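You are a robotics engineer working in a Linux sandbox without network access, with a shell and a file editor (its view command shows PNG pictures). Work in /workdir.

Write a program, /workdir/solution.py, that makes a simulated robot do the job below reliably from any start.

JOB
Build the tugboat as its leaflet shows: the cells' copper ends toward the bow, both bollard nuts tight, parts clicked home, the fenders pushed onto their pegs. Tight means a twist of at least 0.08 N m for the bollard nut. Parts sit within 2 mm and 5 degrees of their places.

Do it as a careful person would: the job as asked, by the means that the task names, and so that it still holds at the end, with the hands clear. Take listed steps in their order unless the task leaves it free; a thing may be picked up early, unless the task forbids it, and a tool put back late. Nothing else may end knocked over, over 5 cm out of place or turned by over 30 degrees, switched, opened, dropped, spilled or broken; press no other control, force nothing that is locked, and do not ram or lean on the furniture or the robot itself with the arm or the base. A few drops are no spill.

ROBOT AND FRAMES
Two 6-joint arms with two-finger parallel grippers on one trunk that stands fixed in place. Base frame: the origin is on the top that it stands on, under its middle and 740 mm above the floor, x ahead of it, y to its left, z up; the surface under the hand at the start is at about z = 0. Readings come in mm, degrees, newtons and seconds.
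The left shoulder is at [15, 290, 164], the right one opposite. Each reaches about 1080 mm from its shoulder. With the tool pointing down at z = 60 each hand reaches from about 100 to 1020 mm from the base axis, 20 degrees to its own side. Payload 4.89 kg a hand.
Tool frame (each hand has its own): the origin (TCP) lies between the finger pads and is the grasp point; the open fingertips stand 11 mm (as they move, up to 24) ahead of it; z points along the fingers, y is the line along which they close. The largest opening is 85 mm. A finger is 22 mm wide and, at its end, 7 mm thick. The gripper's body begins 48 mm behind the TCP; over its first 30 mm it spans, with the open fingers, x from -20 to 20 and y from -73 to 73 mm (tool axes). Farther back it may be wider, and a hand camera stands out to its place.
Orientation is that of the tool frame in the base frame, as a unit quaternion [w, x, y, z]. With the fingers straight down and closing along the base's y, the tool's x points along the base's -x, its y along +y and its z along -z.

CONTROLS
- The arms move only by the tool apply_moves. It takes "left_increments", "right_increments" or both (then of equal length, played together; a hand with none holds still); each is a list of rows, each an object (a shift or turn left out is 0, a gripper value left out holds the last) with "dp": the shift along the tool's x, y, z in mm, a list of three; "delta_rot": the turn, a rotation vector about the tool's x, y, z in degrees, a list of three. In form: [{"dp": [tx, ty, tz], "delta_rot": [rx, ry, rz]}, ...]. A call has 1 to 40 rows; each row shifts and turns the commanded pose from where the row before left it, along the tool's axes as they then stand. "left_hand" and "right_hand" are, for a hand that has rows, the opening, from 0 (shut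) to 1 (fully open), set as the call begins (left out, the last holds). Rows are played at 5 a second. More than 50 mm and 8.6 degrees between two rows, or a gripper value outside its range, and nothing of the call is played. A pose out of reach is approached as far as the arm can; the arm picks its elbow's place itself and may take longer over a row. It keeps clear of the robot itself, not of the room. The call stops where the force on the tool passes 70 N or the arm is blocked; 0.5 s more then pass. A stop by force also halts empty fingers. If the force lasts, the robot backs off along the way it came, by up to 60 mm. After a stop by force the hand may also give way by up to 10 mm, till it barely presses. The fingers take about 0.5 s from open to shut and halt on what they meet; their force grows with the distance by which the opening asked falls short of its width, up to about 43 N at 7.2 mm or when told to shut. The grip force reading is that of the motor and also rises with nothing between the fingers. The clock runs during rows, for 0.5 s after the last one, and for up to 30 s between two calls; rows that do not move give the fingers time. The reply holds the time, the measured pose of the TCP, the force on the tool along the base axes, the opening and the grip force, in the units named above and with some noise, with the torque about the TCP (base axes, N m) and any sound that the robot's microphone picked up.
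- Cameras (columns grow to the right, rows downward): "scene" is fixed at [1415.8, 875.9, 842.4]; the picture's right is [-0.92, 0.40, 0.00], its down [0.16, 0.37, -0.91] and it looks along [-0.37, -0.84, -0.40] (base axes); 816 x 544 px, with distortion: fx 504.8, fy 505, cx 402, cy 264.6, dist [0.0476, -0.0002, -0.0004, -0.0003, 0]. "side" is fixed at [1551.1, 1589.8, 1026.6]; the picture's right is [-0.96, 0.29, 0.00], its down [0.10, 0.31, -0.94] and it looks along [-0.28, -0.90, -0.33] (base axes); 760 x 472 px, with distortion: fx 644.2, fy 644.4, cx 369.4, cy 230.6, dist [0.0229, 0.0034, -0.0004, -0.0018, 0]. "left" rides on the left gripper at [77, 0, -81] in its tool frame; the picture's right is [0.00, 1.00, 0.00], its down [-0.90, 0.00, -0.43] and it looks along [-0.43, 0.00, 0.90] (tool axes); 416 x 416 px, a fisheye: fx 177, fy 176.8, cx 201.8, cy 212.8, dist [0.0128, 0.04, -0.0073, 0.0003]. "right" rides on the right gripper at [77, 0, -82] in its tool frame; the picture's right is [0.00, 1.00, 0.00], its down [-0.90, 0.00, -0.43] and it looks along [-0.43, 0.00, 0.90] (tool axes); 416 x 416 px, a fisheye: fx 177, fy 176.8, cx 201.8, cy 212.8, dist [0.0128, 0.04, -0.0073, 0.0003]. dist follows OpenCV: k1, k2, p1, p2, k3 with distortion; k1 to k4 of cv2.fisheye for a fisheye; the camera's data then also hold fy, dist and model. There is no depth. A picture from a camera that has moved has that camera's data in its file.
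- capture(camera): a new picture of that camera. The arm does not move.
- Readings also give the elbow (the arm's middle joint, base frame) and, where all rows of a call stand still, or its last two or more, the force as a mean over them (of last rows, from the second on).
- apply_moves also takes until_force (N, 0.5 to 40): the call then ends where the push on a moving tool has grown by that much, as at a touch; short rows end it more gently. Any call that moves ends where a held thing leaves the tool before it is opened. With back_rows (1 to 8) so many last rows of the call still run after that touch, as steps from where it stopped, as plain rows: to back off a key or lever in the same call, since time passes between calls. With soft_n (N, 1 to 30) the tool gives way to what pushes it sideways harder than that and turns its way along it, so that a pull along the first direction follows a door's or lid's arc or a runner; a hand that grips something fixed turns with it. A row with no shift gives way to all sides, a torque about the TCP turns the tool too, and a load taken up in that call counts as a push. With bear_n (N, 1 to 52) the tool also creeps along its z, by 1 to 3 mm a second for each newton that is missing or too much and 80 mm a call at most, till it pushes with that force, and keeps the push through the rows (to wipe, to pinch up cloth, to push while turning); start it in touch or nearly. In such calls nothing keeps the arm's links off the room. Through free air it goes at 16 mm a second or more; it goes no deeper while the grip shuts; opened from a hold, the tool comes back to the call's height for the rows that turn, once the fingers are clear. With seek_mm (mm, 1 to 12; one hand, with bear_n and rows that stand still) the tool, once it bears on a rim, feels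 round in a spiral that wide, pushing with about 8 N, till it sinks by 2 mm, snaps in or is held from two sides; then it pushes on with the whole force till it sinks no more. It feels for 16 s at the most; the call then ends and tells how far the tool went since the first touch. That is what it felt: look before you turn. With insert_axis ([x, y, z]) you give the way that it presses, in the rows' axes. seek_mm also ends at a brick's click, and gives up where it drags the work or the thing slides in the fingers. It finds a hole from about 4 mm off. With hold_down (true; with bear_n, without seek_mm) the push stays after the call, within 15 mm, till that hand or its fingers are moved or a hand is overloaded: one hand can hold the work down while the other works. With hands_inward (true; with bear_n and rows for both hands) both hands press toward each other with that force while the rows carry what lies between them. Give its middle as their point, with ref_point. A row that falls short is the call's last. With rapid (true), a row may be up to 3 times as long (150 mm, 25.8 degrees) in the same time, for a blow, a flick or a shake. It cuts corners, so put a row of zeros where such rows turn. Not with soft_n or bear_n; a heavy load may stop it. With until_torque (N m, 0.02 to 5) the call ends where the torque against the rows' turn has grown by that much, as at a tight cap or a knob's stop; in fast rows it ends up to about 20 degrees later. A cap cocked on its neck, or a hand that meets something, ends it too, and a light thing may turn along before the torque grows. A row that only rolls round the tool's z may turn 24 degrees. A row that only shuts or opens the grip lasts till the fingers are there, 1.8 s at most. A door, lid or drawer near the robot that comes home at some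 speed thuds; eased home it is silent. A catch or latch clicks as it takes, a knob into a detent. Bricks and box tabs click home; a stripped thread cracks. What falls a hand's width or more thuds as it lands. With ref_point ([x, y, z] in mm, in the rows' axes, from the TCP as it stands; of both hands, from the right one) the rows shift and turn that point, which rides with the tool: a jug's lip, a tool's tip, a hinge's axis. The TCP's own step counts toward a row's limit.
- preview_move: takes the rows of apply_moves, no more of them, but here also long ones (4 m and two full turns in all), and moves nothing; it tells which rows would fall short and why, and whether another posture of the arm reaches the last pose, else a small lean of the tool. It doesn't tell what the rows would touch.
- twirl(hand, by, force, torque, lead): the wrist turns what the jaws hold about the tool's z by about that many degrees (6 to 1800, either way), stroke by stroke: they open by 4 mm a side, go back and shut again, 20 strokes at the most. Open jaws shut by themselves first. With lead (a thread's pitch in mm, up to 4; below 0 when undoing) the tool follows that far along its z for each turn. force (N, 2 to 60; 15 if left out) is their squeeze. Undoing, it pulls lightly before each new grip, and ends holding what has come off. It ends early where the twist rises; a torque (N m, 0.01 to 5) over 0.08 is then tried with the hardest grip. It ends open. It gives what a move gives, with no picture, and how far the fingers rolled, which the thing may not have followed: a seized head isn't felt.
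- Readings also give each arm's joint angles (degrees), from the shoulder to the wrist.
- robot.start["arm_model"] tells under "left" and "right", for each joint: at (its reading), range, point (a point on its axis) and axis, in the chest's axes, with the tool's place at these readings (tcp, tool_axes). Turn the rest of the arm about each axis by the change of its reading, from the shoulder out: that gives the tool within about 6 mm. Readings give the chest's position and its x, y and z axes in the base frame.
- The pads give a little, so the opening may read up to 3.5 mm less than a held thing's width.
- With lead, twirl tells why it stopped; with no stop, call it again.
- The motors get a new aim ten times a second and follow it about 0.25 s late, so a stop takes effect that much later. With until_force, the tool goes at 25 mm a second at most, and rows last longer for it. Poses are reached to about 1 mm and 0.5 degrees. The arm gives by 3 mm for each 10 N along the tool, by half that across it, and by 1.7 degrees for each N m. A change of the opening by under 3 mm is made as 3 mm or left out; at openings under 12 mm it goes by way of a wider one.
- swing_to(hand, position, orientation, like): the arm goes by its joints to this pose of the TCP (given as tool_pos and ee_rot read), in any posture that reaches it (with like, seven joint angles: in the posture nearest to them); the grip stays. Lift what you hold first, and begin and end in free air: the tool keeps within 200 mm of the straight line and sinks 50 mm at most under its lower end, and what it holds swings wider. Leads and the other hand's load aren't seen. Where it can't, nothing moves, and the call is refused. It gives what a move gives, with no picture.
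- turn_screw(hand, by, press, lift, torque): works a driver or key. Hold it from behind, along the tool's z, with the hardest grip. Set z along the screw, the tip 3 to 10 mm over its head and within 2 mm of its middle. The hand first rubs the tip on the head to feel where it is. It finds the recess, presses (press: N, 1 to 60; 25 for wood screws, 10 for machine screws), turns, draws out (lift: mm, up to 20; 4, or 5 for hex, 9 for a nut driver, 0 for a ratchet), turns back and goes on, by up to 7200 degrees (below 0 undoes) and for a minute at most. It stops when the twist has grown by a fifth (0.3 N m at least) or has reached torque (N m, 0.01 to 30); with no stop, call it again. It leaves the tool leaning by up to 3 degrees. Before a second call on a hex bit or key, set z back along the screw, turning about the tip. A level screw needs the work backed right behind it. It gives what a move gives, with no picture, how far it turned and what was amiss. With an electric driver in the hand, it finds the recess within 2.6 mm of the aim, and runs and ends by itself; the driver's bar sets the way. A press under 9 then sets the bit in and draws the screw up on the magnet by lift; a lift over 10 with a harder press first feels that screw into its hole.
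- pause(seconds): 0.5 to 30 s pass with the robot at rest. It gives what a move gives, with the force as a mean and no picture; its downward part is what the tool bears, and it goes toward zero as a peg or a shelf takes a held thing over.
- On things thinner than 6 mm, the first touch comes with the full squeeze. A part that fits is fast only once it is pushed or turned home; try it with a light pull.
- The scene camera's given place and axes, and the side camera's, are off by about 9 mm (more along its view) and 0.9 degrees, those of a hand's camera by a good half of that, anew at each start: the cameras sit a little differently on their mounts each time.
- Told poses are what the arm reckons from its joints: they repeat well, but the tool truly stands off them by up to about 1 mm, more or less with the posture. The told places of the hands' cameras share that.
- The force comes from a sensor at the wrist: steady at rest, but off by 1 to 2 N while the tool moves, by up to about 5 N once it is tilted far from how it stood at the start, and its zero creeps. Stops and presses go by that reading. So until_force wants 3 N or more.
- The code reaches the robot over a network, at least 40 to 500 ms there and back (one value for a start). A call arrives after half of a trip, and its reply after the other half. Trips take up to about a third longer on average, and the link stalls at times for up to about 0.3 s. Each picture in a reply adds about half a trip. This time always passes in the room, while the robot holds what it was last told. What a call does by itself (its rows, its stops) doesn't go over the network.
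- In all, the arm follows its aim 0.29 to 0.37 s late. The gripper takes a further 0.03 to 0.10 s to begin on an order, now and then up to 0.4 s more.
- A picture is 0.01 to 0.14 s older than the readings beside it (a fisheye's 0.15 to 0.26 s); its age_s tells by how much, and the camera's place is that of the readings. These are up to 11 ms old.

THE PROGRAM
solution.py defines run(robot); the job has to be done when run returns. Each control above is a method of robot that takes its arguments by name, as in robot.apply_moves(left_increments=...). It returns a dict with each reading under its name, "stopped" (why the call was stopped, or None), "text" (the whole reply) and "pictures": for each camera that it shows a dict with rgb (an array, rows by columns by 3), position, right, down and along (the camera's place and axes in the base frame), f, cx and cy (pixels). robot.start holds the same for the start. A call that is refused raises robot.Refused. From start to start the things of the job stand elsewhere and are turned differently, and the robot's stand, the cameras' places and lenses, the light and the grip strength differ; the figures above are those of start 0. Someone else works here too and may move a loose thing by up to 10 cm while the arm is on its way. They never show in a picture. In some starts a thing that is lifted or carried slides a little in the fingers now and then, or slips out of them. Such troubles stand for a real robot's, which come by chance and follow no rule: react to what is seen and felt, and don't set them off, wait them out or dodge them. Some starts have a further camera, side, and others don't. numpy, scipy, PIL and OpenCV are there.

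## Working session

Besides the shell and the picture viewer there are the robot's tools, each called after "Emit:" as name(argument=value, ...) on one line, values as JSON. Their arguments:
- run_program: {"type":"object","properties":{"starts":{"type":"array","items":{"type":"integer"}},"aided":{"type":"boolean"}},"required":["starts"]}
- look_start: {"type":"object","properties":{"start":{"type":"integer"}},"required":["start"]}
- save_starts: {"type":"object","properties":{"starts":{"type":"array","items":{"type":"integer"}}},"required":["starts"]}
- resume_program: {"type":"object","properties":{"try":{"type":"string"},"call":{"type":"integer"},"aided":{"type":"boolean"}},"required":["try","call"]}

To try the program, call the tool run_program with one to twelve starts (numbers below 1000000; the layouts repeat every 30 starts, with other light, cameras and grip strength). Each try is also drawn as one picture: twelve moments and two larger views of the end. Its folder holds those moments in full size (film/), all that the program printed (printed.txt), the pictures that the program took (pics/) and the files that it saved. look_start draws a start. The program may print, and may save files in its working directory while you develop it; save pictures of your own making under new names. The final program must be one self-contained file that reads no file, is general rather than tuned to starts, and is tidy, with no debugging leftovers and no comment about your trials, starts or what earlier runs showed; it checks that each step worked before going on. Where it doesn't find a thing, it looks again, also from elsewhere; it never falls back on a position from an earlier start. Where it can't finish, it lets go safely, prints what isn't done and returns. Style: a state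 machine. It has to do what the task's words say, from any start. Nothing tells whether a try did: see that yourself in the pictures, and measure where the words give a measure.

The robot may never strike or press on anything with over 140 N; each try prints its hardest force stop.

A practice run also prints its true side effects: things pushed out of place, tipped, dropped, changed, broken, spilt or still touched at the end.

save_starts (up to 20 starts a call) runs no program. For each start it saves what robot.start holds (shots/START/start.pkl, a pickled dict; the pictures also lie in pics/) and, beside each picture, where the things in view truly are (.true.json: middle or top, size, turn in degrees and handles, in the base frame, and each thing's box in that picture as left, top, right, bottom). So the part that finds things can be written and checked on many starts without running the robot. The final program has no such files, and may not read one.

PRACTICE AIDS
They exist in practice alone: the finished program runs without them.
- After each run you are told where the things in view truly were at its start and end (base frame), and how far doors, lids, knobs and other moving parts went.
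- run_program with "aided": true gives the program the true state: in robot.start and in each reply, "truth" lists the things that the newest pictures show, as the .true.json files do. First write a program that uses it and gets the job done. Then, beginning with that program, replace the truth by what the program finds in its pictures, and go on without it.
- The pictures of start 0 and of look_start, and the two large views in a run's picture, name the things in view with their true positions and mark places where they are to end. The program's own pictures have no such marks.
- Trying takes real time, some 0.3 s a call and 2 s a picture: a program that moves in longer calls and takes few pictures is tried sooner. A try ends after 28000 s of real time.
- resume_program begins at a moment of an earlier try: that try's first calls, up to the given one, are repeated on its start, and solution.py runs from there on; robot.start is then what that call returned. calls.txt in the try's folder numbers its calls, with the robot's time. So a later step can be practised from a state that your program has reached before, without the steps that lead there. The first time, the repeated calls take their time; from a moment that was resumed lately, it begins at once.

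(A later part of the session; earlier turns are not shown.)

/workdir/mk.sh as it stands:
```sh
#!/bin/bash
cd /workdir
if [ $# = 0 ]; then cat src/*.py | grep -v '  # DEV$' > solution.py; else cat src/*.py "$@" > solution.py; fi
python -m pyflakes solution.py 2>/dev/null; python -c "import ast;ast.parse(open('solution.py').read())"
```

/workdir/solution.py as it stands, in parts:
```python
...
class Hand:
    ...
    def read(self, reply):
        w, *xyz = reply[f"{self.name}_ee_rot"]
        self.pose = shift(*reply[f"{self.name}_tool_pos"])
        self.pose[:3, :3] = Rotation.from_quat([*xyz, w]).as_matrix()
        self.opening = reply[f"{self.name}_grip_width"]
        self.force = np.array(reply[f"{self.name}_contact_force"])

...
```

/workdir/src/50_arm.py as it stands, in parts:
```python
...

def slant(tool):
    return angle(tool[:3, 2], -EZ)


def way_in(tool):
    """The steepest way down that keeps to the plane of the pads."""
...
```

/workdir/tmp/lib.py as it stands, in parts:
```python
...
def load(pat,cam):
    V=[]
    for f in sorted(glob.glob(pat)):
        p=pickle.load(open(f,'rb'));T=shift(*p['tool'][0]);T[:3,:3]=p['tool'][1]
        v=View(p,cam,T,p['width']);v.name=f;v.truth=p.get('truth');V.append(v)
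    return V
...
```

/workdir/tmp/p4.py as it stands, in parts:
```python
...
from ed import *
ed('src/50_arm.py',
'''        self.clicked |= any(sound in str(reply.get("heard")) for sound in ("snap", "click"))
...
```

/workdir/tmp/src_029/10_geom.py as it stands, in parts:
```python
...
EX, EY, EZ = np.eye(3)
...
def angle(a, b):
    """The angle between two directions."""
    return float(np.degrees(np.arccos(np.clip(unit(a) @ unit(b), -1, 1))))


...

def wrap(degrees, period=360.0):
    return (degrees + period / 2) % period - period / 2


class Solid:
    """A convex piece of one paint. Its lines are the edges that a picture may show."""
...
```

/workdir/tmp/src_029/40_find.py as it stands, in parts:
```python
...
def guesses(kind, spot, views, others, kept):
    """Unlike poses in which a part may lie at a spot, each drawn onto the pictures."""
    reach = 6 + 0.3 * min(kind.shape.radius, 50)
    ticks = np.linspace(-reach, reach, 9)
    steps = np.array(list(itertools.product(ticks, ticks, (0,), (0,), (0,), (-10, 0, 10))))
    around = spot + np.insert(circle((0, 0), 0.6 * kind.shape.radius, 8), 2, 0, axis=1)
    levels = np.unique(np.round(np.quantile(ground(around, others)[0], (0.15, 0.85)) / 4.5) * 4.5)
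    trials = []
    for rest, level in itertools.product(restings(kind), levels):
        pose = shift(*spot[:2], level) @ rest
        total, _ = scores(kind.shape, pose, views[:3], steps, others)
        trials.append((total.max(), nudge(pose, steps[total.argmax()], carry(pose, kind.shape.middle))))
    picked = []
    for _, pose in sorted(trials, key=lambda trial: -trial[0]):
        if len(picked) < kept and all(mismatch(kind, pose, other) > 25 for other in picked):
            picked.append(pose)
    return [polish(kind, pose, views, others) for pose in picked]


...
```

```bash
cd /workdir && sed -n 1880,2361p solution.py
```

```text
                raise Trouble("the views of the hull do not agree")
            self.wide += views[-1:]
        self.note_fixtures()
        self.wide, self.resume = [], self.choose
        return self.survey

    def survey(self):
        """Look the whole bench over for the parts still wanted, each time from other places."""
        mat, views = self.fixtures[WORKMAT].pose, []
        yaw, height, out = ((0, 130, 0), (70, 120, 40), (-70, 150, 80))[self.surveys % 3]
        self.surveys += 1
        for hand in sorted(self.hands, key=lambda hand: abs(hand.pose[1, 3])):
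            views += self.look(hand, [((mat[0, 3] + dx * way, mat[1, 3] + hand.side * dy, 0), yaw, 0, (77, 0, height))
                                      for dy, way in ((100, 1), (240, -1), (370 + out, 1)) for dx in (-125, 0, 125)])
        others = self.others(*self.loose)
        patch = Patch(views, mat[:2, 3] + (10, 0), (200 + out, 480 + out), others)
        self.loose, self.bumps = take_stock(self.wanted, patch, mat, others), []
        return self.choose

    def slide_needed(self):
        """How far the leaflet has to go for the arms to get to the next part, or to where it may lie."""
        places = [(thing.middle, 3 if thing.kind is self.seat.kind else 0) for thing in self.loose]
        if not any(weight for _, weight in places):
            places.append((carry(self.fixtures[WORKMAT].pose, (150, 350 * (-1) ** self.surveys, 0)), 3))

        def want(place, by):
            hand = self.left if place[1] > 0 else self.right
            room = max(self.arm_gap(hand, stance(place + 20 * EZ, 0, tilt), slid=by) for tilt in (0, -25))
            return np.clip(18 - room, 0, 60)

        if all(want(place, 0) < 8 for place, weight in places if weight):
            return 0
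        slides = [0] + [by for by in range(-200, 201, 10) if abs(self.fixtures[LEAFLET].pose[1, 3] + by) < 150
                        and abs(by) > 10 and self.home(self.left if by > 0 else self.right, by)[0] > 10]
        return min(slides, key=lambda by: sum((weight + 0.2) * want(place, by) for place, weight in places)
                   + 0.05 * abs(by) + 10 * bool(by))

    def make_room(self):
        """Slide the leaflet out of an arm's way. It is put back at the end."""
        y = self.fixtures[LEAFLET].pose[1, 3]
        self.leaflet_home = y if self.leaflet_home is None else self.leaflet_home
        self.setbacks, self.hindered = self.setbacks + 1, False
        self.slide_leaflet(y + self.slide_needed())
        return self.choose

    def seek_boat(self):
        """Seek the boat round the place where it was, from high up."""
        hand, (x, y), views = self.hand, self.boat.pose[:2, 3], []
        for dx, dy in ((40, -70), (120, 0), (40, 70)):
            self.travel(hand, stance((x + dx, y + dy, 300), 0))
            views.append(self.snap(hand))
        others = self.others(self.boat)
        pose = find_boat(self.boat.kind, Patch(views, (x, y), (150, 150), others), others)
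        if pose is None:
            raise Strayed("the boat is nowhere to be seen")
        self.boat.pose, self.sought = pose, np.linalg.norm((pose - self.boat.pose)[:3, 3]) < 5
        return self.route if hand.load else self.resume

    # Taking a part

    def choose(self):
        if not self.todo:
            return None if self.inspected else self.inspect
        parts = [thing for thing in self.loose if thing.kind is self.seat.kind]
        if self.hindered and self.slide_needed():
            return self.make_room
        if not parts:
            self.setbacks, self.hindered = self.setbacks + 2, True
        if not parts or self.bumps:
            return self.survey
        self.part = min(parts, key=lambda part: self.strain(self.handy(part.middle), stance(part.middle, 0)))
        return self.examine

    def examine(self):
        """Look at the part closely, to see what it is and how it lies."""
        part, others = self.part, self.others(self.part)
        views = self.close_ups(part.middle, 28 + 0.9 * part.kind.shape.radius, others)
        open_to = self.wanted - Counter(FENDER for thing in self.loose if thing.kind is FENDER and thing is not part)
        rivals = [kind for group in ALIKE if part.kind in group for kind in group if open_to[kind] or kind is part.kind]
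        finds = recognise(rivals, part.middle * (1, 1, 0), views, others, part)
        share, self.part = max(finds, key=lambda find: find[0])
        self.loose.remove(part)
        if share < self.part.kind.sure * (0.4 if self.doubts(self.part, 8) else 1):
            self.last_seen, self.doubted = part.middle, self.part.middle
            return self.hunt
        self.part.pose = scrutinise(self.part, views, others)
        self.part.pose = level_out(self.part, views, others)
        self.loose = [thing for thing in self.loose if not thing.overlaps(self.part)]
        self.proud, aside = self.misfit(self.part)
        if self.part.kind is self.seat.kind and aside < 3.5 and (
                self.proud < 9 if self.part.kind is NUT else self.pushed and abs(self.proud) < 3.5):
            return self.judge
        self.loose.append(self.part)
        if self.part.kind is not self.seat.kind:
            return self.choose
        if np.linalg.norm(self.part.middle - part.middle) > 25:
            self.setbacks += 1
            return self.examine
        return self.pick

    def doubts(self, part, within):
        """Whether a find at this place has been doubted once already."""
        return self.doubted is not None and np.linalg.norm(self.doubted - part.middle) < within

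    def misfit(self, part):
        """How far a part stands out of its seat, and how far it is out of line with it."""
        place = Thing(self.seat.kind, self.boat.pose @ self.seat.pose)
        off = place.middle - part.middle
        askew = np.radians(mismatch(part.kind, place.pose, part.pose)) * part.kind.shape.radius
        return off @ self.way, np.hypot(np.linalg.norm(np.cross(off, self.way)), askew)

    def hunt(self):
        """Seek a part round the place where it was last seen."""
        self.setbacks, self.resume = self.setbacks + 1, self.choose
        hand, others = self.handy(self.last_seen), self.others()
        views = self.look(hand, [((self.last_seen[0] + dx, self.last_seen[1] + dy, 0), 0, 0, (77, 0, 135))
                                 for dx, dy in ((-65, -65), (65, -65), (65, 65), (-65, 65))])
        found = search({self.seat.kind: 1}, Patch(views, self.last_seen[:2], (150, 150), others, 200), others)
        self.loose += found
        if not found:
            return self.choose
        self.part = found[0]
        return self.examine

    def pick(self):
        part, others = self.part, self.others(self.part)
        plan = self.choose_grasp(part, self.seat) if self.fumbles < 3 else None
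        if plan is None:
            self.fumbles = 0
            return self.make_room if self.slide_needed() else self.clear_part
        self.hand, grasp, part.pose = hand, _, _ = plan
        shape, tool = part.kind.shape, part.pose @ grasp.tool
        self.attempt = hand, tool
        way = way_in(tool)
        tips = carry(tool, gripper(grasp.opening).corners)[:, 2].min()
        above = carry(part.pose, shape.corners)[:, 2].max() + 10 - tips
        self.park(self.other(hand))
        self.travel(hand, shift(*way * above / way[2]) @ tool, grasp.opening)

        view = self.snap(hand)
        pose, turned = (fit(shape, guess, [view], (1, 1, 0.02, 0.01, 0.01, 1.5), others)
                        for guess in (part.pose, end_for_end(part.kind, part.pose)))
        share, rival = (rate(part.kind, guess, [view], others)[1] for guess in (pose, turned))
        doubtful = share < part.kind.sure or rival > share + 0.02 and not part.kind.round
        if doubtful and not self.doubts(part, 2) and view.sees(part.middle[None], others)[0]:
            self.doubted = part.middle
            return self.examine
        if share > part.kind.sure:
            part.pose, tool = pose, pose @ grasp.tool

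        aboard = ground(part.middle[None], [self.boat.placed])[0] > 0
        self.fumbles += 1
        self.settle(hand, shift(*way * (above - 5) / way[2]) @ tool, 0.6)
        if self.feel(hand, tool, 6) and np.linalg.norm((hand.pose - tool)[:3, 3]) > 3:
            self.bumps += [] if aboard else [part.middle]
            raise Trouble(f"the fingers met something over the {part.kind.name}")
        self.settle(hand, tool, 0.6)
        self.still(hand, 2, 0)
        if not -(7 if part.kind is FENDER else 4) < hand.opening - grasp.width < 2.5:
            self.still(hand, 2, grasp.opening)
            raise Trouble(f"the fingers did not close well on the {part.kind.name}")
        held = inverse(grasp.tool)
        middle = carry(held, shape.middle)
        miss = inverse(hand.pose) @ tool
        step = np.r_[carry(miss, middle) - middle, spin(miss)] * (1, 0, 1, 0, 1, 0)
        self.hold(hand, Thing(part.kind, nudge(held, step, middle)), grasp)
        self.loose.remove(part)
        self.fumbles = 0
        if aboard and self.is_fast(hand):
            return self.leave_in_boat
        self.lift(hand, 25)
        return self.lay_down if doubtful and aboard else self.route

    def is_fast(self, hand):
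        """Lift a part a little off the boat. If the boat comes along, set both down again."""
        start, shape, others = hand.pose, self.boat.kind.shape, self.others(self.boat)
        self.lift(hand, 12)
        view = self.snap(hand)
        view.carried.append((hand.load.kind.shape, hand.pose @ hand.load.pose))
        (stays, most), (comes, _) = (
            scores(shape, climb(shape, pose, [view], (2, 2, 0, 0, 0, 1), others), [view], others=others)
            for pose in (self.boat.pose, hand.pose @ inverse(start) @ self.boat.pose))
        fast = comes[0] > stays[0] + 0.1 * most
        if fast:
            self.go(hand, hand.line(hand.pose, start, 4))
        return fast

    def leave_in_boat(self):
        """Let go of a part that is fast in the boat. If that is in its seat, go on from there."""
        self.pushed = self.hand, self.hand.load
        self.part = self.let_go(self.hand)
        self.proud, aside = self.misfit(self.part)
        if aside > 8:
            self.loose.append(self.part)
            raise Trouble(f"the {self.part.kind.name} sticks in the boat")
        self.fitted = inverse(self.boat.pose) @ shift(*self.proud * self.way) @ self.part.pose
        return self.judge

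    def clear_part(self):
        """Nudge a part that is hemmed in out to where the fingers have room."""
        self.hand, tool, stroke = hand, _, _ = self.nudging(self.part)
        self.setbacks += 1
        self.shunned.append((hand, tool))
        self.park(self.other(hand))
        self.travel(hand, raised(tool, 18), 0)
        self.settle(hand, raised(tool, 10), 0.6)
        self.feel(hand, tool, 3)
        self.play(hand, hand.line(hand.pose, shift(*stroke) @ hand.pose, 2), until_force=12)
        self.part.pose = shift(*0.7 * stroke) @ self.part.pose
        self.lift(hand, 30)
        return self.examine

    def hold(self, hand, load, grasp):
        hand.load, hand.grasp = load, Grasp(inverse(load.pose), grasp.width, grasp.opening)

    def route(self):
        """Take the part to its seat if the hand can set it there as it holds it."""
        cost, pose = self.seating(self.hand, self.hand.grasp, self.seat, self.others(), DETOUR + 2 * TURN_OVER)
        if pose is None or self.place_to_lay(cost)[1] is not None:
            return self.lay_down
        self.fitted = inverse(self.boat.pose) @ pose
        return self.align

    def place_to_lay(self, limit, foresee=False):
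        hand, others = self.hand, self.others()
        spots = self.free_spots(hand, hand.pose[:3, 3], others)
        return self.laying(hand, hand.grasp, self.seat, spots, others, limit, foresee)

    def lay_down(self):
        """Set the part on the mat, turned toward the way that it has to stand."""
        hand, (_, pose) = self.hand, self.place_to_lay(np.inf, foresee=True)
        if pose is None:
            raise Trouble(f"no room to lay the {hand.load.kind.name} down")
        self.setbacks, self.resume = self.setbacks + 1, self.choose
        tool = pose @ hand.grasp.tool
        self.shunned.append((hand, tool))
        self.travel(hand, raised(tool, 20))
        self.feel(hand, raised(tool, -1.5), 3.5)
        if hand.pose[2, 3] > tool[2, 3] + 4 and len(self.bumps) < 2:
            self.bumps.append(pose[:3, 3])
            self.lift(hand, 25)
            return self.lay_down
        self.part, self.laid = self.let_go(hand), self.laid + 1
        self.loose.append(self.part)
        return self.examine

    # Seating it

    def slip(self, view):
        """Bring the part's place in the fingers up to date. Returns how far it has slid."""
        hand, others = self.hand, self.others()
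        shape, before, axes = hand.load.kind.shape, view.tool @ hand.load.pose, view.tool[:3, :3]
        pose = climb(shape, before, [view], (0.3, 0, 3, 0, 4, 0), others, axes=axes)
        (old, most), (new, _) = (scores(shape, place, [view], others=others) for place in (before, pose))
        if new[0] - old[0] < 0.33 * most:
            pose = before
        view.carried.append((shape, pose))
        self.hold(hand, Thing(hand.load.kind, inverse(view.tool) @ pose), hand.grasp)
        return np.linalg.norm(carry(pose, shape.corners) - carry(before, shape.corners), axis=1).max()

    def align(self):
        """Bring the part over its seat, and see how it lies in the fingers and how the boat stands."""
        hand, seat, views = self.hand, self.seat, []
        aside = 110 * self.boat.pose[:3, 1] * np.sign(self.boat.pose[0, 1]) * (seat.kind is DECK)
        for offset in (aside + 45 * EZ, 0 * EZ):
            self.travel(hand, shift(*offset) @ self.seated_tool(seat.entry + 8))
            views.append(self.snap(hand))
            if self.slip(views[-1]) > 4:
                return self.lay_down
            self.track_boat(views, self.boat.kind.shape, self.others(self.boat))
        self.presses, self.sought = 0, False
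        return self.insert

    def shove(self, zero, force, **options):
        """Push the part along its way, unless it has clicked. Returns whether it sticks on the rim of its seat."""
        if not self.clicked:
            self.bear(self.hand, self.way, force, **options)
            self.ease(self.hand, self.way, zero)
        return not self.clicked and self.shortfall() > 0.6 * self.seat.entry

    def insert(self):
        """Push the part in. The other hand backs the boat against a push from the side."""
        hand, seat = self.hand, self.seat
        if seat.kind is FENDER:
            helper, (_, pose) = self.other(hand), self.backing(hand, self.seated_tool(), seat)
            if pose is None:
                raise Trouble("the other hand can't back the boat")
            self.travel(helper, shift(*8 * self.way) @ pose, 0)
            self.settle(helper, pose, 0.6)
        self.settle(hand, self.seated_tool(min(seat.entry + 3, self.shortfall())))
        zero, self.clicked, self.pushed, self.resume = hand.force, False, (hand, hand.load), self.check
        force = {NUT: 5, SLUG: 5, FENDER: LIGHT_PUSH + 10 * self.presses}.get(seat.kind, FIRM_PUSH)
        self.feel(hand, self.seated_tool(-3))
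        stuck = self.shove(zero, force) and self.shove(zero, max(force, 8), seek_mm=4)
        if seat.kind not in (NUT, FENDER) and not (stuck and seat.kind is MAST):
            stuck = self.shove(zero, HARDEST_PUSH)
        if seat.kind is FENDER:
            self.play(helper, helper.line(helper.pose, shift(*12 * self.way) @ helper.pose, 5))
        if stuck:
            self.play(hand, hand.line(hand.pose, shift(*-(seat.entry + 5) * self.way) @ hand.pose, 4))
            raise Trouble(f"the {seat.name} does not go in")
        if seat.kind is NUT:
            return self.start_nut
        self.let_go(hand, self.way)
        return self.check

    def twirl(self, hand, degrees, torque):
        return self.note(self.robot.twirl(hand=hand.name, by=degrees, force=15, torque=torque, lead=NUT_PITCH))

    def start_nut(self):
        self.hand.load = None
        self.twirl(self.hand, 450, 0.05)
        self.proud = self.shortfall()
        return self.tighten

    def tighten(self):
        """One hand holds the deck down at the far end while the other screws the nut tight."""
        grip = stance(carry(self.boat.pose @ self.seat.pose, self.proud * EZ), 0, 0, (0, 0, NUT_LEAD))
        side = np.sign(grip[1, 3] - self.boat.pose[1, 3])
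        hand = next(hand for hand in self.hands if hand.side == side)
        helper = self.other(hand)
        if hand is not self.hand or self.presses:
            self.park(helper)
            self.travel(hand, raised(grip, 25), 32)
            self.settle(hand, grip)
        self.hand = hand
        place = carry(self.boat.pose, (-79 if self.seat.pose[0, 3] > 0 else 68, 0, DECK_TOP))
        rest = stance(place, 90 * side, 12, (11, 0, tip_lead(0)))
        self.travel(helper, raised(rest, 10), 0)
        self.feel(helper, raised(rest, -4))
        self.bear(helper, -EZ, 10, hold_down=True)
        for _ in range(4):
            stopped = self.twirl(hand, 1080, NUT_TORQUE)
            if stopped:
                break
        self.tight = "torque" in (stopped or "")
        self.lift(hand, 30)
        self.lift(helper, 30)
        return self.check

    def sitting(self, seat, place, views, others):
        """How far a part stands out of its place, or None if it isn't in line with it; and its pose."""
        shape, axes = seat.kind.shape, self.boat.pose[:3, :3]
        lined = climb(shape, place, views, np.r_[3 * np.abs(seat.way), 0, 0, 0], others, 3, axes=axes)
        lined = fit(shape, lined, views, np.r_[0.3 + np.abs(seat.way), 1, 1, 1], others, axes=axes)
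        free = fit(shape, climb(shape, lined, views, (1.5, 1.5, 3, 4, 4, 4), others), views, (1, 1, 1, 2, 2, 2), others)
        turned = fit(shape, end_for_end(seat.kind, free), views, (1, 1, 1, 2, 2, 2), others)
        shares = [total[0] / (most + 10) for total, most in (scores(shape, pose, views, others=others)
                                                             for pose in (lined, free, turned))]
        if shares.pop() > shares[1] + 0.04 and not (seat.kind.round or seat.kind.twins):
            return None, turned
        offs = [(carry(pose, shape.middle) - carry(place, shape.middle)) @ axes for pose in (lined, free)]
        askew = np.linalg.norm(np.cross(offs[1], seat.way)) > 2.5 or mismatch(seat.kind, free, place) > 12
        if max(shares) < 0.12 or askew and shares[1] > shares[0] + 0.1:
            return None, free
        return -offs[0] @ seat.way, free if shares[1] > shares[0] + 0.02 else lined

    def check(self):
        """See whether the part is home."""
        seat = self.seat
        shape, place = seat.kind.shape, self.boat.pose @ seat.pose
        views = self.close_ups(carry(place, shape.middle), 50 + 0.4 * shape.radius, self.others(), ((-70, 5), (70, 5)))
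        self.track_boat(views, self.boat.kind.shape if seat.kind is not DECK else self.boat_but(self.todo[1:]).shape,
                        self.others(self.boat) + [(shape, place)] * (seat.kind is not DECK))
        self.proud, pose = self.sitting(seat, self.boat.pose @ seat.pose, views, self.others())
        self.part = Thing(seat.kind, pose)
        return self.judge

    def judge(self):
        """Tick the part off, or drive it further, or take it up again."""
        seat = self.seat
        firm = {NUT: self.tight, FENDER: True}.get(seat.kind, self.clicked or self.presses)
        if self.proud is not None and self.proud < 1.6 + 0.7 * self.presses and firm:
            return self.tick_off
        if self.proud is not None and self.presses < 2:
            self.presses += 1
            return {NUT: self.tighten, FENDER: self.regrip}.get(seat.kind, self.press)
        self.setbacks, self.resume = self.setbacks + 1, self.choose
        self.loose.append(self.part)
        return self.examine if self.proud is None else self.pick

    def regrip(self):
        """Take hold of the part again, to push it further."""
        self.hand, load = self.pushed
        hand = self.hand
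        self.park(self.other(hand))
        self.travel(hand, self.seated_tool(self.proud + 16), hand.grasp.opening)
        self.settle(hand, self.seated_tool(self.proud))
        self.still(hand, 2, 0)
        hand.load = load
        return self.insert

    def press(self):
        """Push the part home with the fingertips: shut, or astride the top of the mast."""
        hand, seat = self.hand, self.seat
        place, opening = self.boat.pose @ seat.pose, 8 * (seat.kind is MAST)
        middle, top = carry(place, seat.kind.shape.middle), carry(place, seat.kind.shape.corners)[:, 2].max()
        tool = stance(middle, 90 * -hand.side, 0, (0, 0, tip_lead(opening)))
        self.travel(hand, raised(tool, top - middle[2] + seat.entry + 3), opening)
        if not self.feel(hand, tool):
            raise Trouble(f"the fingers did not meet the {seat.name}")
        self.bear(hand, -EZ, HARDEST_PUSH)
        self.lift(hand, 30)
        return self.check

    def tick_off(self):
        self.todo.pop(0)
        self.boat.kind = self.boat_but(self.todo)
        self.setbacks = self.presses = self.laid = 0
        self.shunned, self.pushed, self.resume = [], None, self.choose
        self.hindered = self.tight = self.clicked = self.sought = False
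        return self.choose

    def inspect(self):
        """Look the finished boat over from all sides. An outer part that is gone has to be fitted again."""
        point = self.boat.pose[:3, 3] + 70 * EZ
        views = self.close_ups(point, 135, (), ((-90, 0), (0, 0), (90, 0), (170, 0)))
        self.track_boat(views, self.boat.kind.shape, self.others(self.boat))
        for seat in SEATS:
            if seat.kind in (NUT, WINCH, RING, MAST, FENDER):
                others = self.others(self.boat) + [(self.boat_but([seat]).shape, self.boat.pose)]
                total, most = scores(seat.kind.shape, self.boat.pose @ seat.pose, views, others=others)
                self.todo += [seat] * bool(total[0] < -0.1 * most - 5)
        self.boat.kind, self.inspected = self.boat_but(self.todo), True
        return self.choose

    # When things go wrong, and the end

    def recover(self):
        """Draw the hands up out of whatever they met, and take the step up again."""
        self.shunned += [self.attempt] if self.attempt else []
        self.attempt = None
        for hand in self.hands:
            if hand.pose[2, 3] < 200:
                self.lift(hand, 40)
        return self.lay_down if self.hand and self.hand.load else self.resume

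    def after(self, trouble):
        """The state that follows a step that went wrong."""
        self.setbacks, self.hindered = self.setbacks + 1, not isinstance(trouble, (Slipped, Strayed))
        if isinstance(trouble, Slipped):
            self.last_seen = carry(self.hand.pose, self.hand.load.middle)
            self.hand.load, self.resume = None, self.check if self.resume == self.check else self.hunt
        return self.seek_boat if isinstance(trouble, Strayed) else self.recover

    def set_down(self):
        """Lower what is still held onto a free place of the mat, or else where the hand is."""
        hand = self.hand
        while hand and hand.load:
            try:
                self.lay_down()
            except Trouble:
                self.feel(hand, raised(hand.pose, -hand.pose[2, 3]))
                hand.load = None
                self.still(hand, 2, hand.opening + OPEN_TO_LEAVE)
                self.lift(hand, 60)

    def put_leaflet_back(self):
        if self.leaflet_home is not None:
            self.slide_leaflet(self.leaflet_home)

    def withdraw(self):
        for hand in self.hands:
            self.park(hand)


def run(robot):
    builder = Builder(robot)
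    state = builder.wake
    while state and builder.setbacks <= MOST_SETBACKS:
        try:
            state = state()
        except (Trouble, robot.Refused) as trouble:
            print(f"Setback ({state.__name__}): {trouble}.")
            state = builder.after(trouble)
    for state in (builder.set_down, builder.put_leaflet_back, builder.withdraw):
        try:
            state()
        except (Trouble, robot.Refused) as trouble:
            print(f"Not done ({state.__name__}): {trouble}.")
    if builder.todo:
        print("Not fitted:", ", ".join(seat.name for seat in builder.todo))
```

```bash
cd /workdir && sed -i 's/\btrials\b/scored/g; s/lambda trial: -trial\[0\]/lambda entry: -entry[0]/g' src/40_find.py && ./mk.sh && grep -n -E "trial|scored" solution.py
cat > tmp/names.py <<'E'
import ast, builtins, symtable, re, collections
src=open('solution.py').read()
top=symtable.symtable(src,'s','exec')
g={s.get_name() for s in top.get_symbols() if s.is_assigned() or s.is_imported() or s.is_namespace()}
def walk(t):
    for s in t.get_symbols():
        if s.is_referenced() and (s.is_global() or t is top) and s.get_name() not in g and not hasattr(builtins,s.get_name()):
            print('undefined',s.get_name(),t.get_name())
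    for c in t.get_children(): walk(c)
walk(top)
words=collections.Counter(re.findall(r'\w+',src))
for n in g:
    if words[n]<2: print('unused',n)
tree=ast.parse(src)
defs={n.name for n in ast.walk(tree) if isinstance(n,ast.FunctionDef)}
for n in defs:
    if words[n]<2: print('unused def',n)
stores={n.attr for n in ast.walk(tree) if isinstance(n,ast.Attribute) and isinstance(n.ctx,ast.Store)}
fields={n.target.id for n in ast.walk(tree) if isinstance(n,ast.AnnAssign)}
for n in ast.walk(tree):
    if isinstance(n,ast.Attribute) and isinstance(n.value,ast.Name) and n.value.id in('self','hand','builder','helper') and n.attr not in stores|defs|fields: print('attr?',n.attr,n.lineno)
E
python tmp/names.py; cp solution.py tmp/solution_033.py; md5sum solution.py; rm -f dev/resume.txt
```

```text
1001:    scored = []
1005:        scored.append((total.max(), nudge(pose, steps[total.argmax()], carry(pose, kind.shape.middle))))
1007:    for _, pose in sorted(scored, key=lambda entry: -entry[0]):
1109:    shape, scored, views = kind.shape, [], patch.views
1113:        scored.append((total.max(), nudge(pose, steps[total.argmax()], carry(pose, shape.middle))))
1115:    for _, pose in sorted(scored, key=lambda entry: -entry[0])[:4]:
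unused slant
unused wrap
unused run
unused def slant
unused def wrap
unused def run
attr? FIELD 569
attr? WAYS 599
attr? WAYS 599
3f91a921e8112acd43d68c98351a40fe  solution.py
```

```bash
cd /workdir && python - <<'E'
import re
def cut(f,a):
    s=open(f).read(); assert s.count(a)==1,(f,a); open(f,'w').write(s.replace(a,''))
cut('src/10_geom.py','''def wrap(degrees, period=360.0):
    return (degrees + period / 2) % period - period / 2


''')
cut('src/50_arm.py','''def slant(tool):
    return angle(tool[:3, 2], -EZ)


''')
E
grep -n -E "\bwrap\(|\bslant\(" dev/hook.py src/*.py | head; ./mk.sh && python tmp/names.py; python -c "
import importlib.util
s=importlib.util.spec_from_file_location('s','solution.py'); import sys; m=importlib.util.module_from_spec(s); sys.modules['s']=m; s.loader.exec_module(m); print('ok')"; cp solution.py tmp/solution_033.py; md5sum solution.py; df -h /workdir | tail -1
```

```text
dev/hook.py:88:            info = f'{h.name[0]} tilt {slant(h.pose):.0f} yaw {heading(-h.pose[:2, 0]):.0f} load {m} ry {spin(h.load.pose).round(0)}'
unused run
unused def run
attr? FIELD 565
attr? WAYS 595
attr? WAYS 595
ok
20ff5e1fad3a7b988ba0714a1aec28da  solution.py
/dev/vda        252G   22G   60G  27% /
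```

```bash
cd /workdir && sed -i 's/{slant(h.pose):.0f}/{angle(h.pose[:3, 2], -EZ):.0f}/' dev/hook.py && grep -n -E "\bwrap\(|\bslant\(" dev/*.py | head -5
```

```text
(no output)
```

Emit:
run_program(starts=[180,183,187,191,195,199])

```text
start 180: the program ran to its end; ended at 2544 s after 1068 calls; force stops 0; side effects: none; picture: runs/033_start180/film.png
truly, at the start (base frame, mm): ballast slug middle [587.0, -413.0, 20.0], turned -73.0 degrees; ballast slug middle [619.0, -281.0, 20.0], turned 131.0 degrees; tugboat deck middle [610.0, -110.0, 26.0], turned 90.0 degrees; tire fender middle [459.0, -366.0, 27.0], turned 90.0 degrees; tire fender middle [459.0, -306.0, 27.0], turned 90.0 degrees; tire fender middle [411.0, -366.0, 27.0], turned 90.0 degrees; tire fender middle [411.0, -306.0, 27.0], turned 90.0 degrees; boat motor middle [650.0, -426.0, 17.0], turned 90.0 degrees; green cell middle [508.0, -263.0, 16.0], turned 1.0 degrees; green cell middle [531.0, -410.0, 16.0], turned 170.0 degrees; bollard nut middle [601.0, 41.0, 18.0], turned 68.0 degrees; bollard nut middle [635.0, 184.0, 18.0], turned -92.0 degrees; tugboat cabin middle [419.0, 134.0, 29.0], turned -162.0 degrees; tow winch middle [633.0, 89.0, 19.0], turned -78.0 degrees; wheelhouse middle [508.0, 62.0, 26.0], turned 90.0 degrees; smokestack middle [432.0, 266.0, 13.0], turned -83.0 degrees
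truly, at the end (base frame, mm): ballast slug middle [460.0, -56.0, 26.0], turned -2.0 degrees; ballast slug middle [463.0, -88.0, 26.0], turned -92.0 degrees; tugboat deck middle [467.0, -121.0, 58.0], turned 95.0 degrees; tire fender middle [412.0, -112.0, 36.0], turned 95.0 degrees; tire fender middle [418.0, -171.0, 36.0], turned -84.0 degrees; tire fender middle [525.0, -161.0, 36.0], turned 96.0 degrees; tire fender middle [519.0, -101.0, 36.0], turned -84.0 degrees; boat motor middle [474.0, -195.0, 29.0], turned 95.0 degrees; green cell middle [484.0, -138.0, 28.0], turned 96.0 degrees; green cell middle [454.0, -141.0, 28.0], turned 95.0 degrees; bollard nut middle [477.0, -223.0, 64.0], turned -91.0 degrees; bollard nut middle [458.0, -28.0, 63.0], turned 28.0 degrees; tugboat cabin middle [466.0, -109.0, 75.0], turned 95.0 degrees; tow winch middle [472.0, -179.0, 68.0], turned -84.0 degrees; wheelhouse middle [464.0, -90.0, 102.0], turned 95.0 degrees; smokestack middle [468.0, -134.0, 107.0], turned 162.0 degrees
Setback (examine): there is no room to look.
Setback (align): the smokestack slipped out of the fingers.

start 183: the program ran to its end; ended at 2257 s after 995 calls; force stops 0; side effects: none; picture: runs/033_start183/film.png
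truly, at the start (base frame, mm): ballast slug middle [577.0, -316.0, 20.0], turned 99.0 degrees; ballast slug middle [659.0, -167.0, 20.0], turned -178.0 degrees; tugboat deck middle [610.0, -10.0, 26.0], turned 90.0 degrees; tire fender middle [459.0, -266.0, 27.0], turned 90.0 degrees; tire fender middle [459.0, -206.0, 27.0], turned 90.0 degrees; tire fender middle [411.0, -266.0, 27.0], turned 90.0 degrees; tire fender middle [411.0, -206.0, 27.0], turned 90.0 degrees; boat motor middle [510.0, -322.0, 17.0], turned -139.0 degrees; green cell middle [381.0, -328.0, 16.0], turned 174.0 degrees; green cell middle [518.0, -219.0, 16.0], turned -62.0 degrees; bollard nut middle [589.0, 300.0, 18.0], turned 162.0 degrees; bollard nut middle [672.0, 231.0, 18.0], turned 122.0 degrees; tugboat cabin middle [402.0, 190.0, 29.0], turned 71.0 degrees; tow winch middle [656.0, 341.0, 13.0], turned 93.0 degrees; wheelhouse middle [584.0, 155.0, 26.0], turned 180.0 degrees; smokestack middle [657.0, 145.0, 22.0], turned -95.0 degrees
truly, at the end (base frame, mm): ballast slug middle [466.0, 53.0, 26.0], turned -121.0 degrees; ballast slug middle [464.0, 21.0, 26.0], turned 154.0 degrees; tugboat deck middle [462.0, -13.0, 58.0], turned 86.0 degrees; tire fender middle [406.0, -54.0, 36.0], turned -94.0 degrees; tire fender middle [410.0, 6.0, 36.0], turned 86.0 degrees; tire fender middle [513.0, -61.0, 36.0], turned -93.0 degrees; tire fender middle [517.0, -1.0, 36.0], turned 86.0 degrees; boat motor middle [457.0, -87.0, 29.0], turned 86.0 degrees; green cell middle [476.0, -32.0, 28.0], turned 86.0 degrees; green cell middle [446.0, -30.0, 28.0], turned 86.0 degrees; bollard nut middle [455.0, -114.0, 63.0], turned 109.0 degrees; bollard nut middle [468.0, 81.0, 64.0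], turned -26.0 degrees; tugboat cabin middle [463.0, -1.0, 75.0], turned 86.0 degrees; tow winch middle [458.0, -71.0, 68.0], turned -94.0 degrees; wheelhouse middle [464.0, 18.0, 102.0], turned 86.0 degrees; smokestack middle [461.0, -26.0, 107.0], turned -80.0 degrees
Setback (align): the deck slipped out of the fingers.
Setback (pick): the fingers met something over the mast.

start 187: the program ran to its end; ended at 2463 s after 1046 calls; force stops 0; side effects: none; picture: runs/033_start187/film.png
truly, at the start (base frame, mm): ballast slug middle [624.0, -275.0, 20.0], turned -52.0 degrees; ballast slug middle [697.0, -236.0, 10.0], turned 84.0 degrees; tugboat deck middle [610.0, 40.0, 26.0], turned 90.0 degrees; tire fender middle [459.0, -216.0, 27.0], turned 90.0 degrees; tire fender middle [459.0, -156.0, 27.0], turned 90.0 degrees; tire fender middle [411.0, -216.0, 27.0], turned 90.0 degrees; tire fender middle [411.0, -156.0, 27.0], turned 90.0 degrees; boat motor middle [363.0, -288.0, 13.0], turned 31.0 degrees; green cell middle [519.0, -138.0, 16.0], turned -84.0 degrees; green cell middle [528.0, -268.0, 16.0], turned 26.0 degrees; bollard nut middle [655.0, 262.0, 18.0], turned 90.0 degrees; bollard nut middle [695.0, 348.0, 9.0], turned 97.0 degrees; tugboat cabin middle [420.0, 269.0, 29.0], turned 147.0 degrees; tow winch middle [641.0, 208.0, 19.0], turned -157.0 degrees; wheelhouse middle [508.0, 212.0, 26.0], turned 90.0 degrees; smokestack middle [564.0, 202.0, 22.0], turned -171.0 degrees
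truly, at the end (base frame, mm): ballast slug middle [480.0, 202.0, 26.0], turned 95.0 degrees; ballast slug middle [480.0, 170.0, 26.0], turned -54.0 degrees; tugboat deck middle [480.0, 136.0, 58.0], turned 91.0 degrees; tire fender middle [428.0, 90.0, 36.0], turned -89.0 degrees; tire fender middle [536.0, 92.0, 36.0], turned 91.0 degrees; tire fender middle [427.0, 150.0, 36.0], turned 91.0 degrees; tire fender middle [534.0, 152.0, 36.0], turned -89.0 degrees; boat motor middle [483.0, 61.0, 29.0], turned 91.0 degrees; green cell middle [466.0, 118.0, 28.0], turned 91.0 degrees; green cell middle [496.0, 118.0, 28.0], turned 91.0 degrees; bollard nut middle [479.0, 230.0, 63.0], turned -67.0 degrees; bollard nut middle [483.0, 34.0, 64.0], turned -47.0 degrees; tugboat cabin middle [480.0, 148.0, 75.0], turned 91.0 degrees; tow winch middle [481.0, 78.0, 68.0], turned 91.0 degrees; wheelhouse middle [480.0, 167.0, 102.0], turned 91.0 degrees; smokestack middle [481.0, 123.0, 107.0], turned 43.0 degrees

start 191: the program ran to its end; ended at 2504 s after 1090 calls; force stops 0; side effects: none; picture: runs/033_start191/film.png
truly, at the start (base frame, mm): ballast slug middle [666.0, -401.0, 20.0], turned -151.0 degrees; ballast slug middle [503.0, -283.0, 20.0], turned -176.0 degrees; tugboat deck middle [610.0, -110.0, 26.0], turned 90.0 degrees; tire fender middle [459.0, -366.0, 27.0], turned 90.0 degrees; tire fender middle [459.0, -306.0, 27.0], turned 90.0 degrees; tire fender middle [411.0, -366.0, 27.0], turned 90.0 degrees; tire fender middle [411.0, -306.0, 27.0], turned 90.0 degrees; boat motor middle [599.0, -441.0, 12.0], turned 45.0 degrees; green cell middle [426.0, -490.0, 7.0], turned -169.0 degrees; green cell middle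 [525.0, -329.0, 16.0], turned 174.0 degrees; bollard nut middle [635.0, 163.0, 18.0], turned -32.0 degrees; bollard nut middle [603.0, 230.0, 9.0], turned 164.0 degrees; tugboat cabin middle [349.0, 149.0, 27.0], turned -5.0 degrees; tow winch middle [585.0, 54.0, 19.0], turned -29.0 degrees; wheelhouse middle [503.0, 205.0, 26.0], turned -95.0 degrees; smokestack middle [527.0, 41.0, 22.0], turned -152.0 degrees
truly, at the end (base frame, mm): ballast slug middle [473.0, -68.0, 26.0], turned 155.0 degrees; ballast slug middle [475.0, -36.0, 26.0], turned 113.0 degrees; tugboat deck middle [471.0, -102.0, 58.0], turned 86.0 degrees; tire fender middle [419.0, -84.0, 36.0], turned 87.0 degrees; tire fender middle [415.0, -144.0, 36.0], turned 87.0 degrees; tire fender middle [526.0, -90.0, 36.0], turned -93.0 degrees; tire fender middle [522.0, -150.0, 36.0], turned -93.0 degrees; green cell middle [455.0, -119.0, 28.0], turned 86.0 degrees; green cell middle [485.0, -121.0, 28.0], turned 87.0 degrees; bollard nut middle [477.0, -8.0, 63.0], turned 19.0 degrees; bollard nut middle [465.0, -204.0, 64.0], turned 131.0 degrees; tugboat cabin middle [472.0, -90.0, 75.0], turned 87.0 degrees; tow winch middle [467.0, -160.0, 68.0], turned -94.0 degrees; wheelhouse middle [473.0, -71.0, 102.0], turned 87.0 degrees; smokestack middle [470.0, -115.0, 107.0], turned -148.0 degrees; wheelhouse roof middle [473.0, -71.0, 124.0], turned 87.0 degrees
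Setback (examine): there is no room to look.
Setback (align): the motor slipped out of the fingers.
Setback (pick): the deck slipped out of the fingers.

start 195: the program ran to its end; ended at 2748 s after 1010 calls; force stops 0; side effects: none; picture: runs/033_start195/film.png
truly, at the start (base frame, mm): ballast slug middle [600.0, -322.0, 20.0], turned 90.0 degrees; ballast slug middle [588.0, -369.0, 20.0], turned -49.0 degrees; tugboat deck middle [560.0, -60.0, 26.0], turned 90.0 degrees; tire fender middle [409.0, -316.0, 27.0], turned 90.0 degrees; tire fender middle [409.0, -256.0, 27.0], turned 90.0 degrees; tire fender middle [361.0, -316.0, 27.0], turned 90.0 degrees; tire fender middle [361.0, -256.0, 27.0], turned 90.0 degrees; boat motor middle [502.0, -376.0, 17.0], turned -142.0 degrees; green cell middle [557.0, -289.0, 16.0], turned -96.0 degrees; green cell middle [458.0, -322.0, 16.0], turned -99.0 degrees; bollard nut middle [490.0, 249.0, 18.0], turned 17.0 degrees; bollard nut middle [607.0, 100.0, 18.0], turned -161.0 degrees; tugboat cabin middle [375.0, 118.0, 29.0], turned 98.0 degrees; tow winch middle [607.0, 286.0, 13.0], turned 72.0 degrees; wheelhouse middle [480.0, 112.0, 26.0], turned -126.0 degrees; smokestack middle [598.0, -212.0, 22.0], turned 162.0 degrees
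truly, at the end (base frame, mm): ballast slug middle [413.0, -21.0, 26.0], turned -87.0 degrees; ballast slug middle [414.0, 11.0, 26.0], turned -90.0 degrees; tugboat deck middle [411.0, -55.0, 58.0], turned 88.0 degrees; tire fender middle [359.0, -37.0, 36.0], turned 88.0 degrees; tire fender middle [466.0, -41.0, 36.0], turned -92.0 degrees; tire fender middle [464.0, -101.0, 36.0], turned 88.0 degrees; tire fender middle [357.0, -98.0, 36.0], turned 88.0 degrees; boat motor middle [409.0, -129.0, 29.0], turned 88.0 degrees; green cell middle [426.0, -73.0, 28.0], turned 87.0 degrees; green cell middle [396.0, -72.0, 28.0], turned 88.0 degrees; bollard nut middle [415.0, 40.0, 63.0], turned -89.0 degrees; bollard nut middle [408.0, -156.0, 63.0], turned 164.0 degrees; tugboat cabin middle [412.0, -43.0, 75.0], turned 88.0 degrees; tow winch middle [409.0, -113.0, 68.0], turned 88.0 degrees; wheelhouse middle [412.0, -24.0, 102.0], turned 88.0 degrees; smokestack middle [411.0, -68.0, 107.0], turned -5.0 degrees
Setback (examine): there is no room to look.

start 199: the program ran to its end; ended at 864 s after 381 calls; force stops 0; side effects: none; picture: runs/033_start199/film.png
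truly, at the start (base frame, mm): ballast slug middle [628.0, -377.0, 20.0], turned 117.0 degrees; ballast slug middle [575.0, -449.0, 10.0], turned 174.0 degrees; tugboat deck middle [610.0, -110.0, 26.0], turned 90.0 degrees; tire fender middle [459.0, -366.0, 27.0], turned 90.0 degrees; tire fender middle [459.0, -306.0, 27.0], turned 90.0 degrees; tire fender middle [411.0, -366.0, 27.0], turned 90.0 degrees; tire fender middle [411.0, -306.0, 27.0], turned 90.0 degrees; boat motor middle [627.0, -254.0, 17.0], turned -174.0 degrees; green cell middle [554.0, -291.0, 16.0], turned -12.0 degrees; green cell middle [658.0, -328.0, 16.0], turned -164.0 degrees; bollard nut middle [556.0, 239.0, 9.0], turned -169.0 degrees; bollard nut middle [631.0, 70.0, 18.0], turned 111.0 degrees; tugboat cabin middle [385.0, 163.0, 29.0], turned 104.0 degrees; tow winch middle [690.0, 51.0, 14.0], turned 0.0 degrees; wheelhouse middle [513.0, 119.0, 26.0], turned 104.0 degrees; smokestack middle [585.0, 53.0, 31.0], turned 90.0 degrees
truly, at the end (base frame, mm): ballast slug middle [463.0, -73.0, 26.0], turned 13.0 degrees; ballast slug middle [463.0, -41.0, 26.0], turned -122.0 degrees; tugboat deck middle [574.0, -108.0, 25.0], turned 89.0 degrees; tire fender middle [460.0, -366.0, 27.0], turned 90.0 degrees; tire fender middle [460.0, -306.0, 27.0], turned 90.0 degrees; tire fender middle [412.0, -366.0, 27.0], turned 90.0 degrees; tire fender middle [412.0, -306.0, 27.0], turned 90.0 degrees; boat motor middle [462.0, -182.0, 29.0], turned 89.0 degrees; green cell middle [448.0, -125.0, 28.0], turned 89.0 degrees; green cell middle [478.0, -125.0, 28.0], turned 89.0 degrees; bollard nut middle [556.0, 239.0, 9.0], turned -169.0 degrees; bollard nut middle [632.0, 70.0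, 18.0], turned 111.0 degrees; tugboat cabin middle [386.0, 163.0, 29.0], turned 104.0 degrees; tow winch middle [691.0, 51.0, 14.0], turned 0.0 degrees; wheelhouse middle [514.0, 119.0, 26.0], turned 104.0 degrees; smokestack middle [586.0, 53.0, 31.0], turned 90.0 degrees
Setback (lay_down): no room to lay the deck down.
Setback (lay_down): no room to lay the deck down.
Setback (lay_down): no room to lay the deck down.
Setback (lay_down): no room to lay the deck down.
Setback (lay_down): no room to lay the deck down.
Setback (lay_down): no room to lay the deck down.
Setback (lay_down): no room to lay the deck down.
Setback (lay_down): no room to lay the deck down.
Setback (lay_down): no room to lay the deck down.
Setback (lay_down): no room to lay the deck down.
Setback (lay_down): no room to lay the deck down.
Setback (lay_down): no room to lay the deck down.
Setback (lay_down): no room to lay the deck down.
Setback (lay_down): no room to lay the deck down.
Setback (lay_down): no room to lay the deck down.
Setback (lay_down): no room to lay the deck down.
Setback (lay_down): no room to lay the deck down.
Not done (set_down): the deck slipped out of the fingers.
Not done (put_leaflet_back): the deck slipped out of the fingers.
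Not done (withdraw): the deck slipped out of the fingers.
Not fitted: deck, bow nut, stern nut, winch, cabin, smokestack, wheelhouse, stack ring, roof, mast, forward starboard fender, aft starboard fender, forward port fender, aft port fender
```

```bash
cd /workdir && md5sum solution.py tmp/solution_033.py && ls runs/033_start199 && ls runs/033_start199/pics | tail -20 && ls runs/033_start199/film && tail -45 runs/033_start199/calls.txt | cut -c1-260
```

```text
20ff5e1fad3a7b988ba0714a1aec28da  solution.py
20ff5e1fad3a7b988ba0714a1aec28da  tmp/solution_033.py
calls.txt
film
film.png
pics
printed.txt
solution.py
368_right.json
368_right.png
380_right.json
380_right.png
382_right.json
382_right.png
397_right.json
397_right.png
400_right.json
400_right.png
403_right.json
403_right.png
405_right.json
405_right.png
407_right.json
407_right.png
409_right.json
409_right.png
419_right.json
419_right.png
00_0s.png
01_35s.png
02_67s.png
03_100s.png
04_128s.png
05_219s.png
06_288s.png
07_362s.png
08_464s.png
09_573s.png
10_722s.png
11_864s.png
337 761.5 s apply_moves
338 761.8 s capture
339 765.5 s apply_moves
340 765.8 s capture
341 769.6 s apply_moves
342 771.0 s apply_moves
343 772.4 s apply_moves
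344 773.8 s apply_moves
345 775.3 s apply_moves
346 778.7 s apply_moves
347 780.2 s apply_moves
348 781.6 s apply_moves
349 785.0 s apply_moves
350 787.0 s apply_moves
351 788.4 s apply_moves
352 790.4 s apply_moves
353 792.4 s apply_moves
354 794.2 s apply_moves
355 794.5 s capture
356 796.2 s apply_moves
357 801.4 s apply_moves
358 801.7 s capture
359 806.5 s apply_moves
360 806.9 s capture
361 810.5 s apply_moves
362 810.8 s capture
363 814.4 s apply_moves
364 814.8 s capture
365 825.5 s apply_moves
366 825.9 s capture
367 827.8 s apply_moves
368 829.5 s apply_moves
369 830.9 s apply_moves
370 832.3 s apply_moves
371 833.7 s apply_moves
372 835.1 s apply_moves
373 837.3 s apply_moves
374 839.3 s apply_moves
375 841.3 s apply_moves
376 841.7 s capture
377 844.7 s apply_moves
378 847.2 s apply_moves
379 856.1 s apply_moves
380 861.5 s apply_moves
381 863.9 s apply_moves
```

View /workdir/runs/033_start199/film.png

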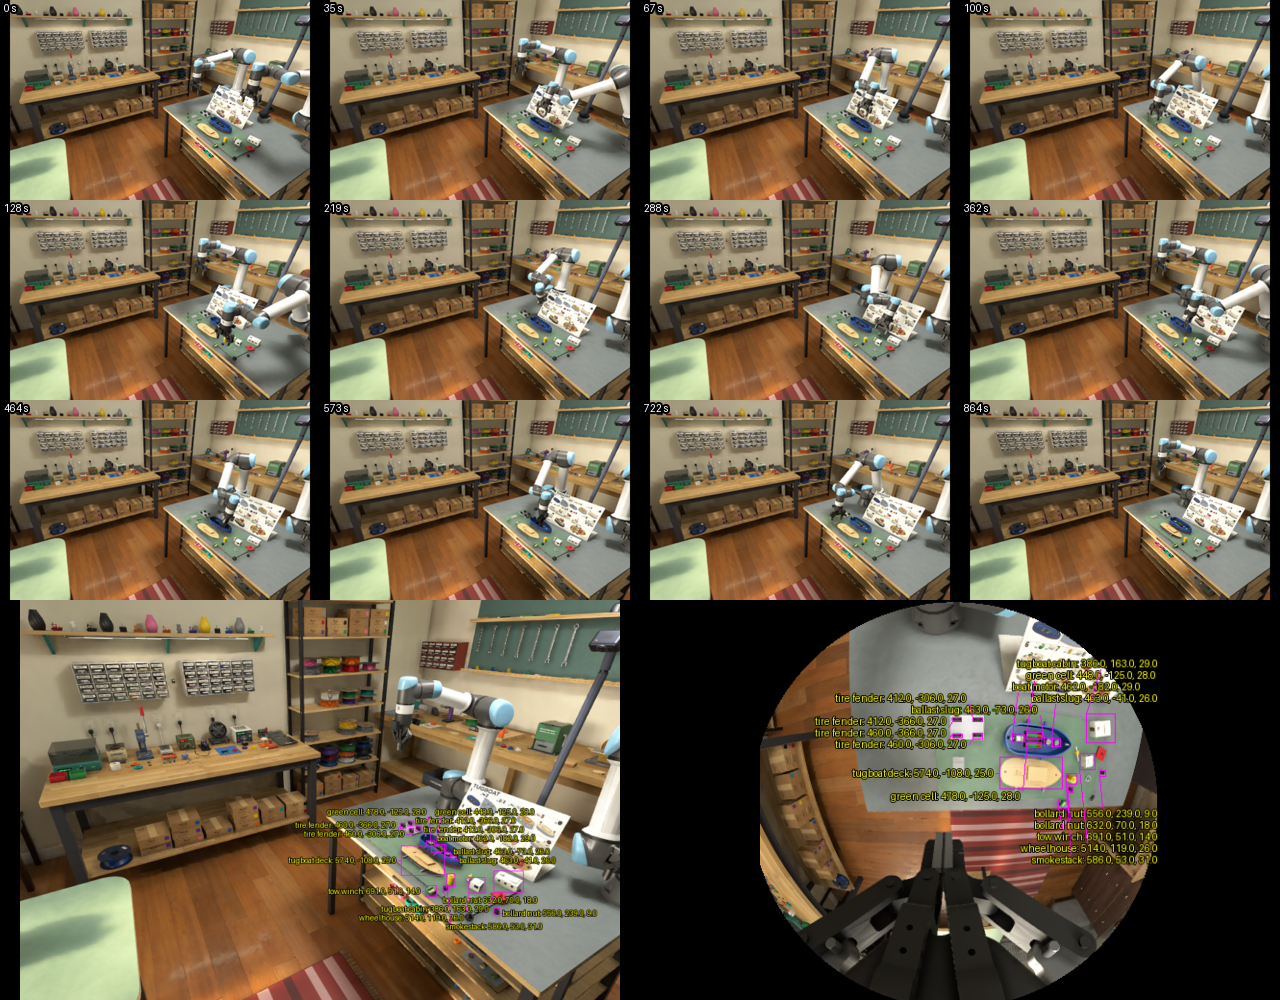

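```bash
cd /workdir && python - <<'E'
import glob, cv2, numpy as np, json
fs=sorted(glob.glob('runs/033_start199/pics/*.png'))[-12:]
ims=[]
for f in fs:
    im=cv2.imread(f); im=cv2.resize(im,(416,416))
    j=json.load(open(f[:-4]+'.json'))
    cv2.putText(im,f.split('/')[-1],(5,15),0,0.5,(0,255,255),1)
    print(f.split('/')[-1], np.round(j['position']), np.round(j['along'],2))
    ims.append(im)
cv2.imwrite('tmp/a.png',np.vstack([np.hstack(ims[i:i+4]) for i in (0,4,8)]))
E
grep -n capture runs/033_start199/calls.txt | tail -13
```

```text
363_right.png [ 556. -255.  146.] [ 0.43  0.   -0.9 ]
365_right.png [ 608. -140.  110.] [ 0.13 -0.73 -0.68]
368_right.png [ 535. -263.  131.] [ 0.55  0.05 -0.84]
380_right.png [463. -88. 182.] [-0.02 -0.55 -0.83]
382_right.png [462. -88. 138.] [-0.01 -0.55 -0.84]
397_right.png [ 433. -104.  162.] [ 0.17 -0.48 -0.86]
400_right.png [ 433. -261.  163.] [ 0.17  0.47 -0.86]
403_right.png [ 584. -257.  200.] [ 0.13  0.73 -0.67]
405_right.png [ 577. -111.  252.] [ 0.27 -0.   -0.96]
407_right.png [584.  34. 200.] [ 0.13 -0.73 -0.68]
409_right.png [ 612. -188.  145.] [-0.01  0.43 -0.9 ]
419_right.png [ 572. -187.  229.] [ 0.    0.43 -0.9 ]
320:320 722.7 s capture
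322:322 726.6 s capture
324:324 730.6 s capture
327:327 743.5 s capture
338:338 761.8 s capture
340:340 765.8 s capture
355:355 794.5 s capture
358:358 801.7 s capture
360:360 806.9 s capture
362:362 810.8 s capture
364:364 814.8 s capture
366:366 825.9 s capture
376:376 841.7 s capture
```

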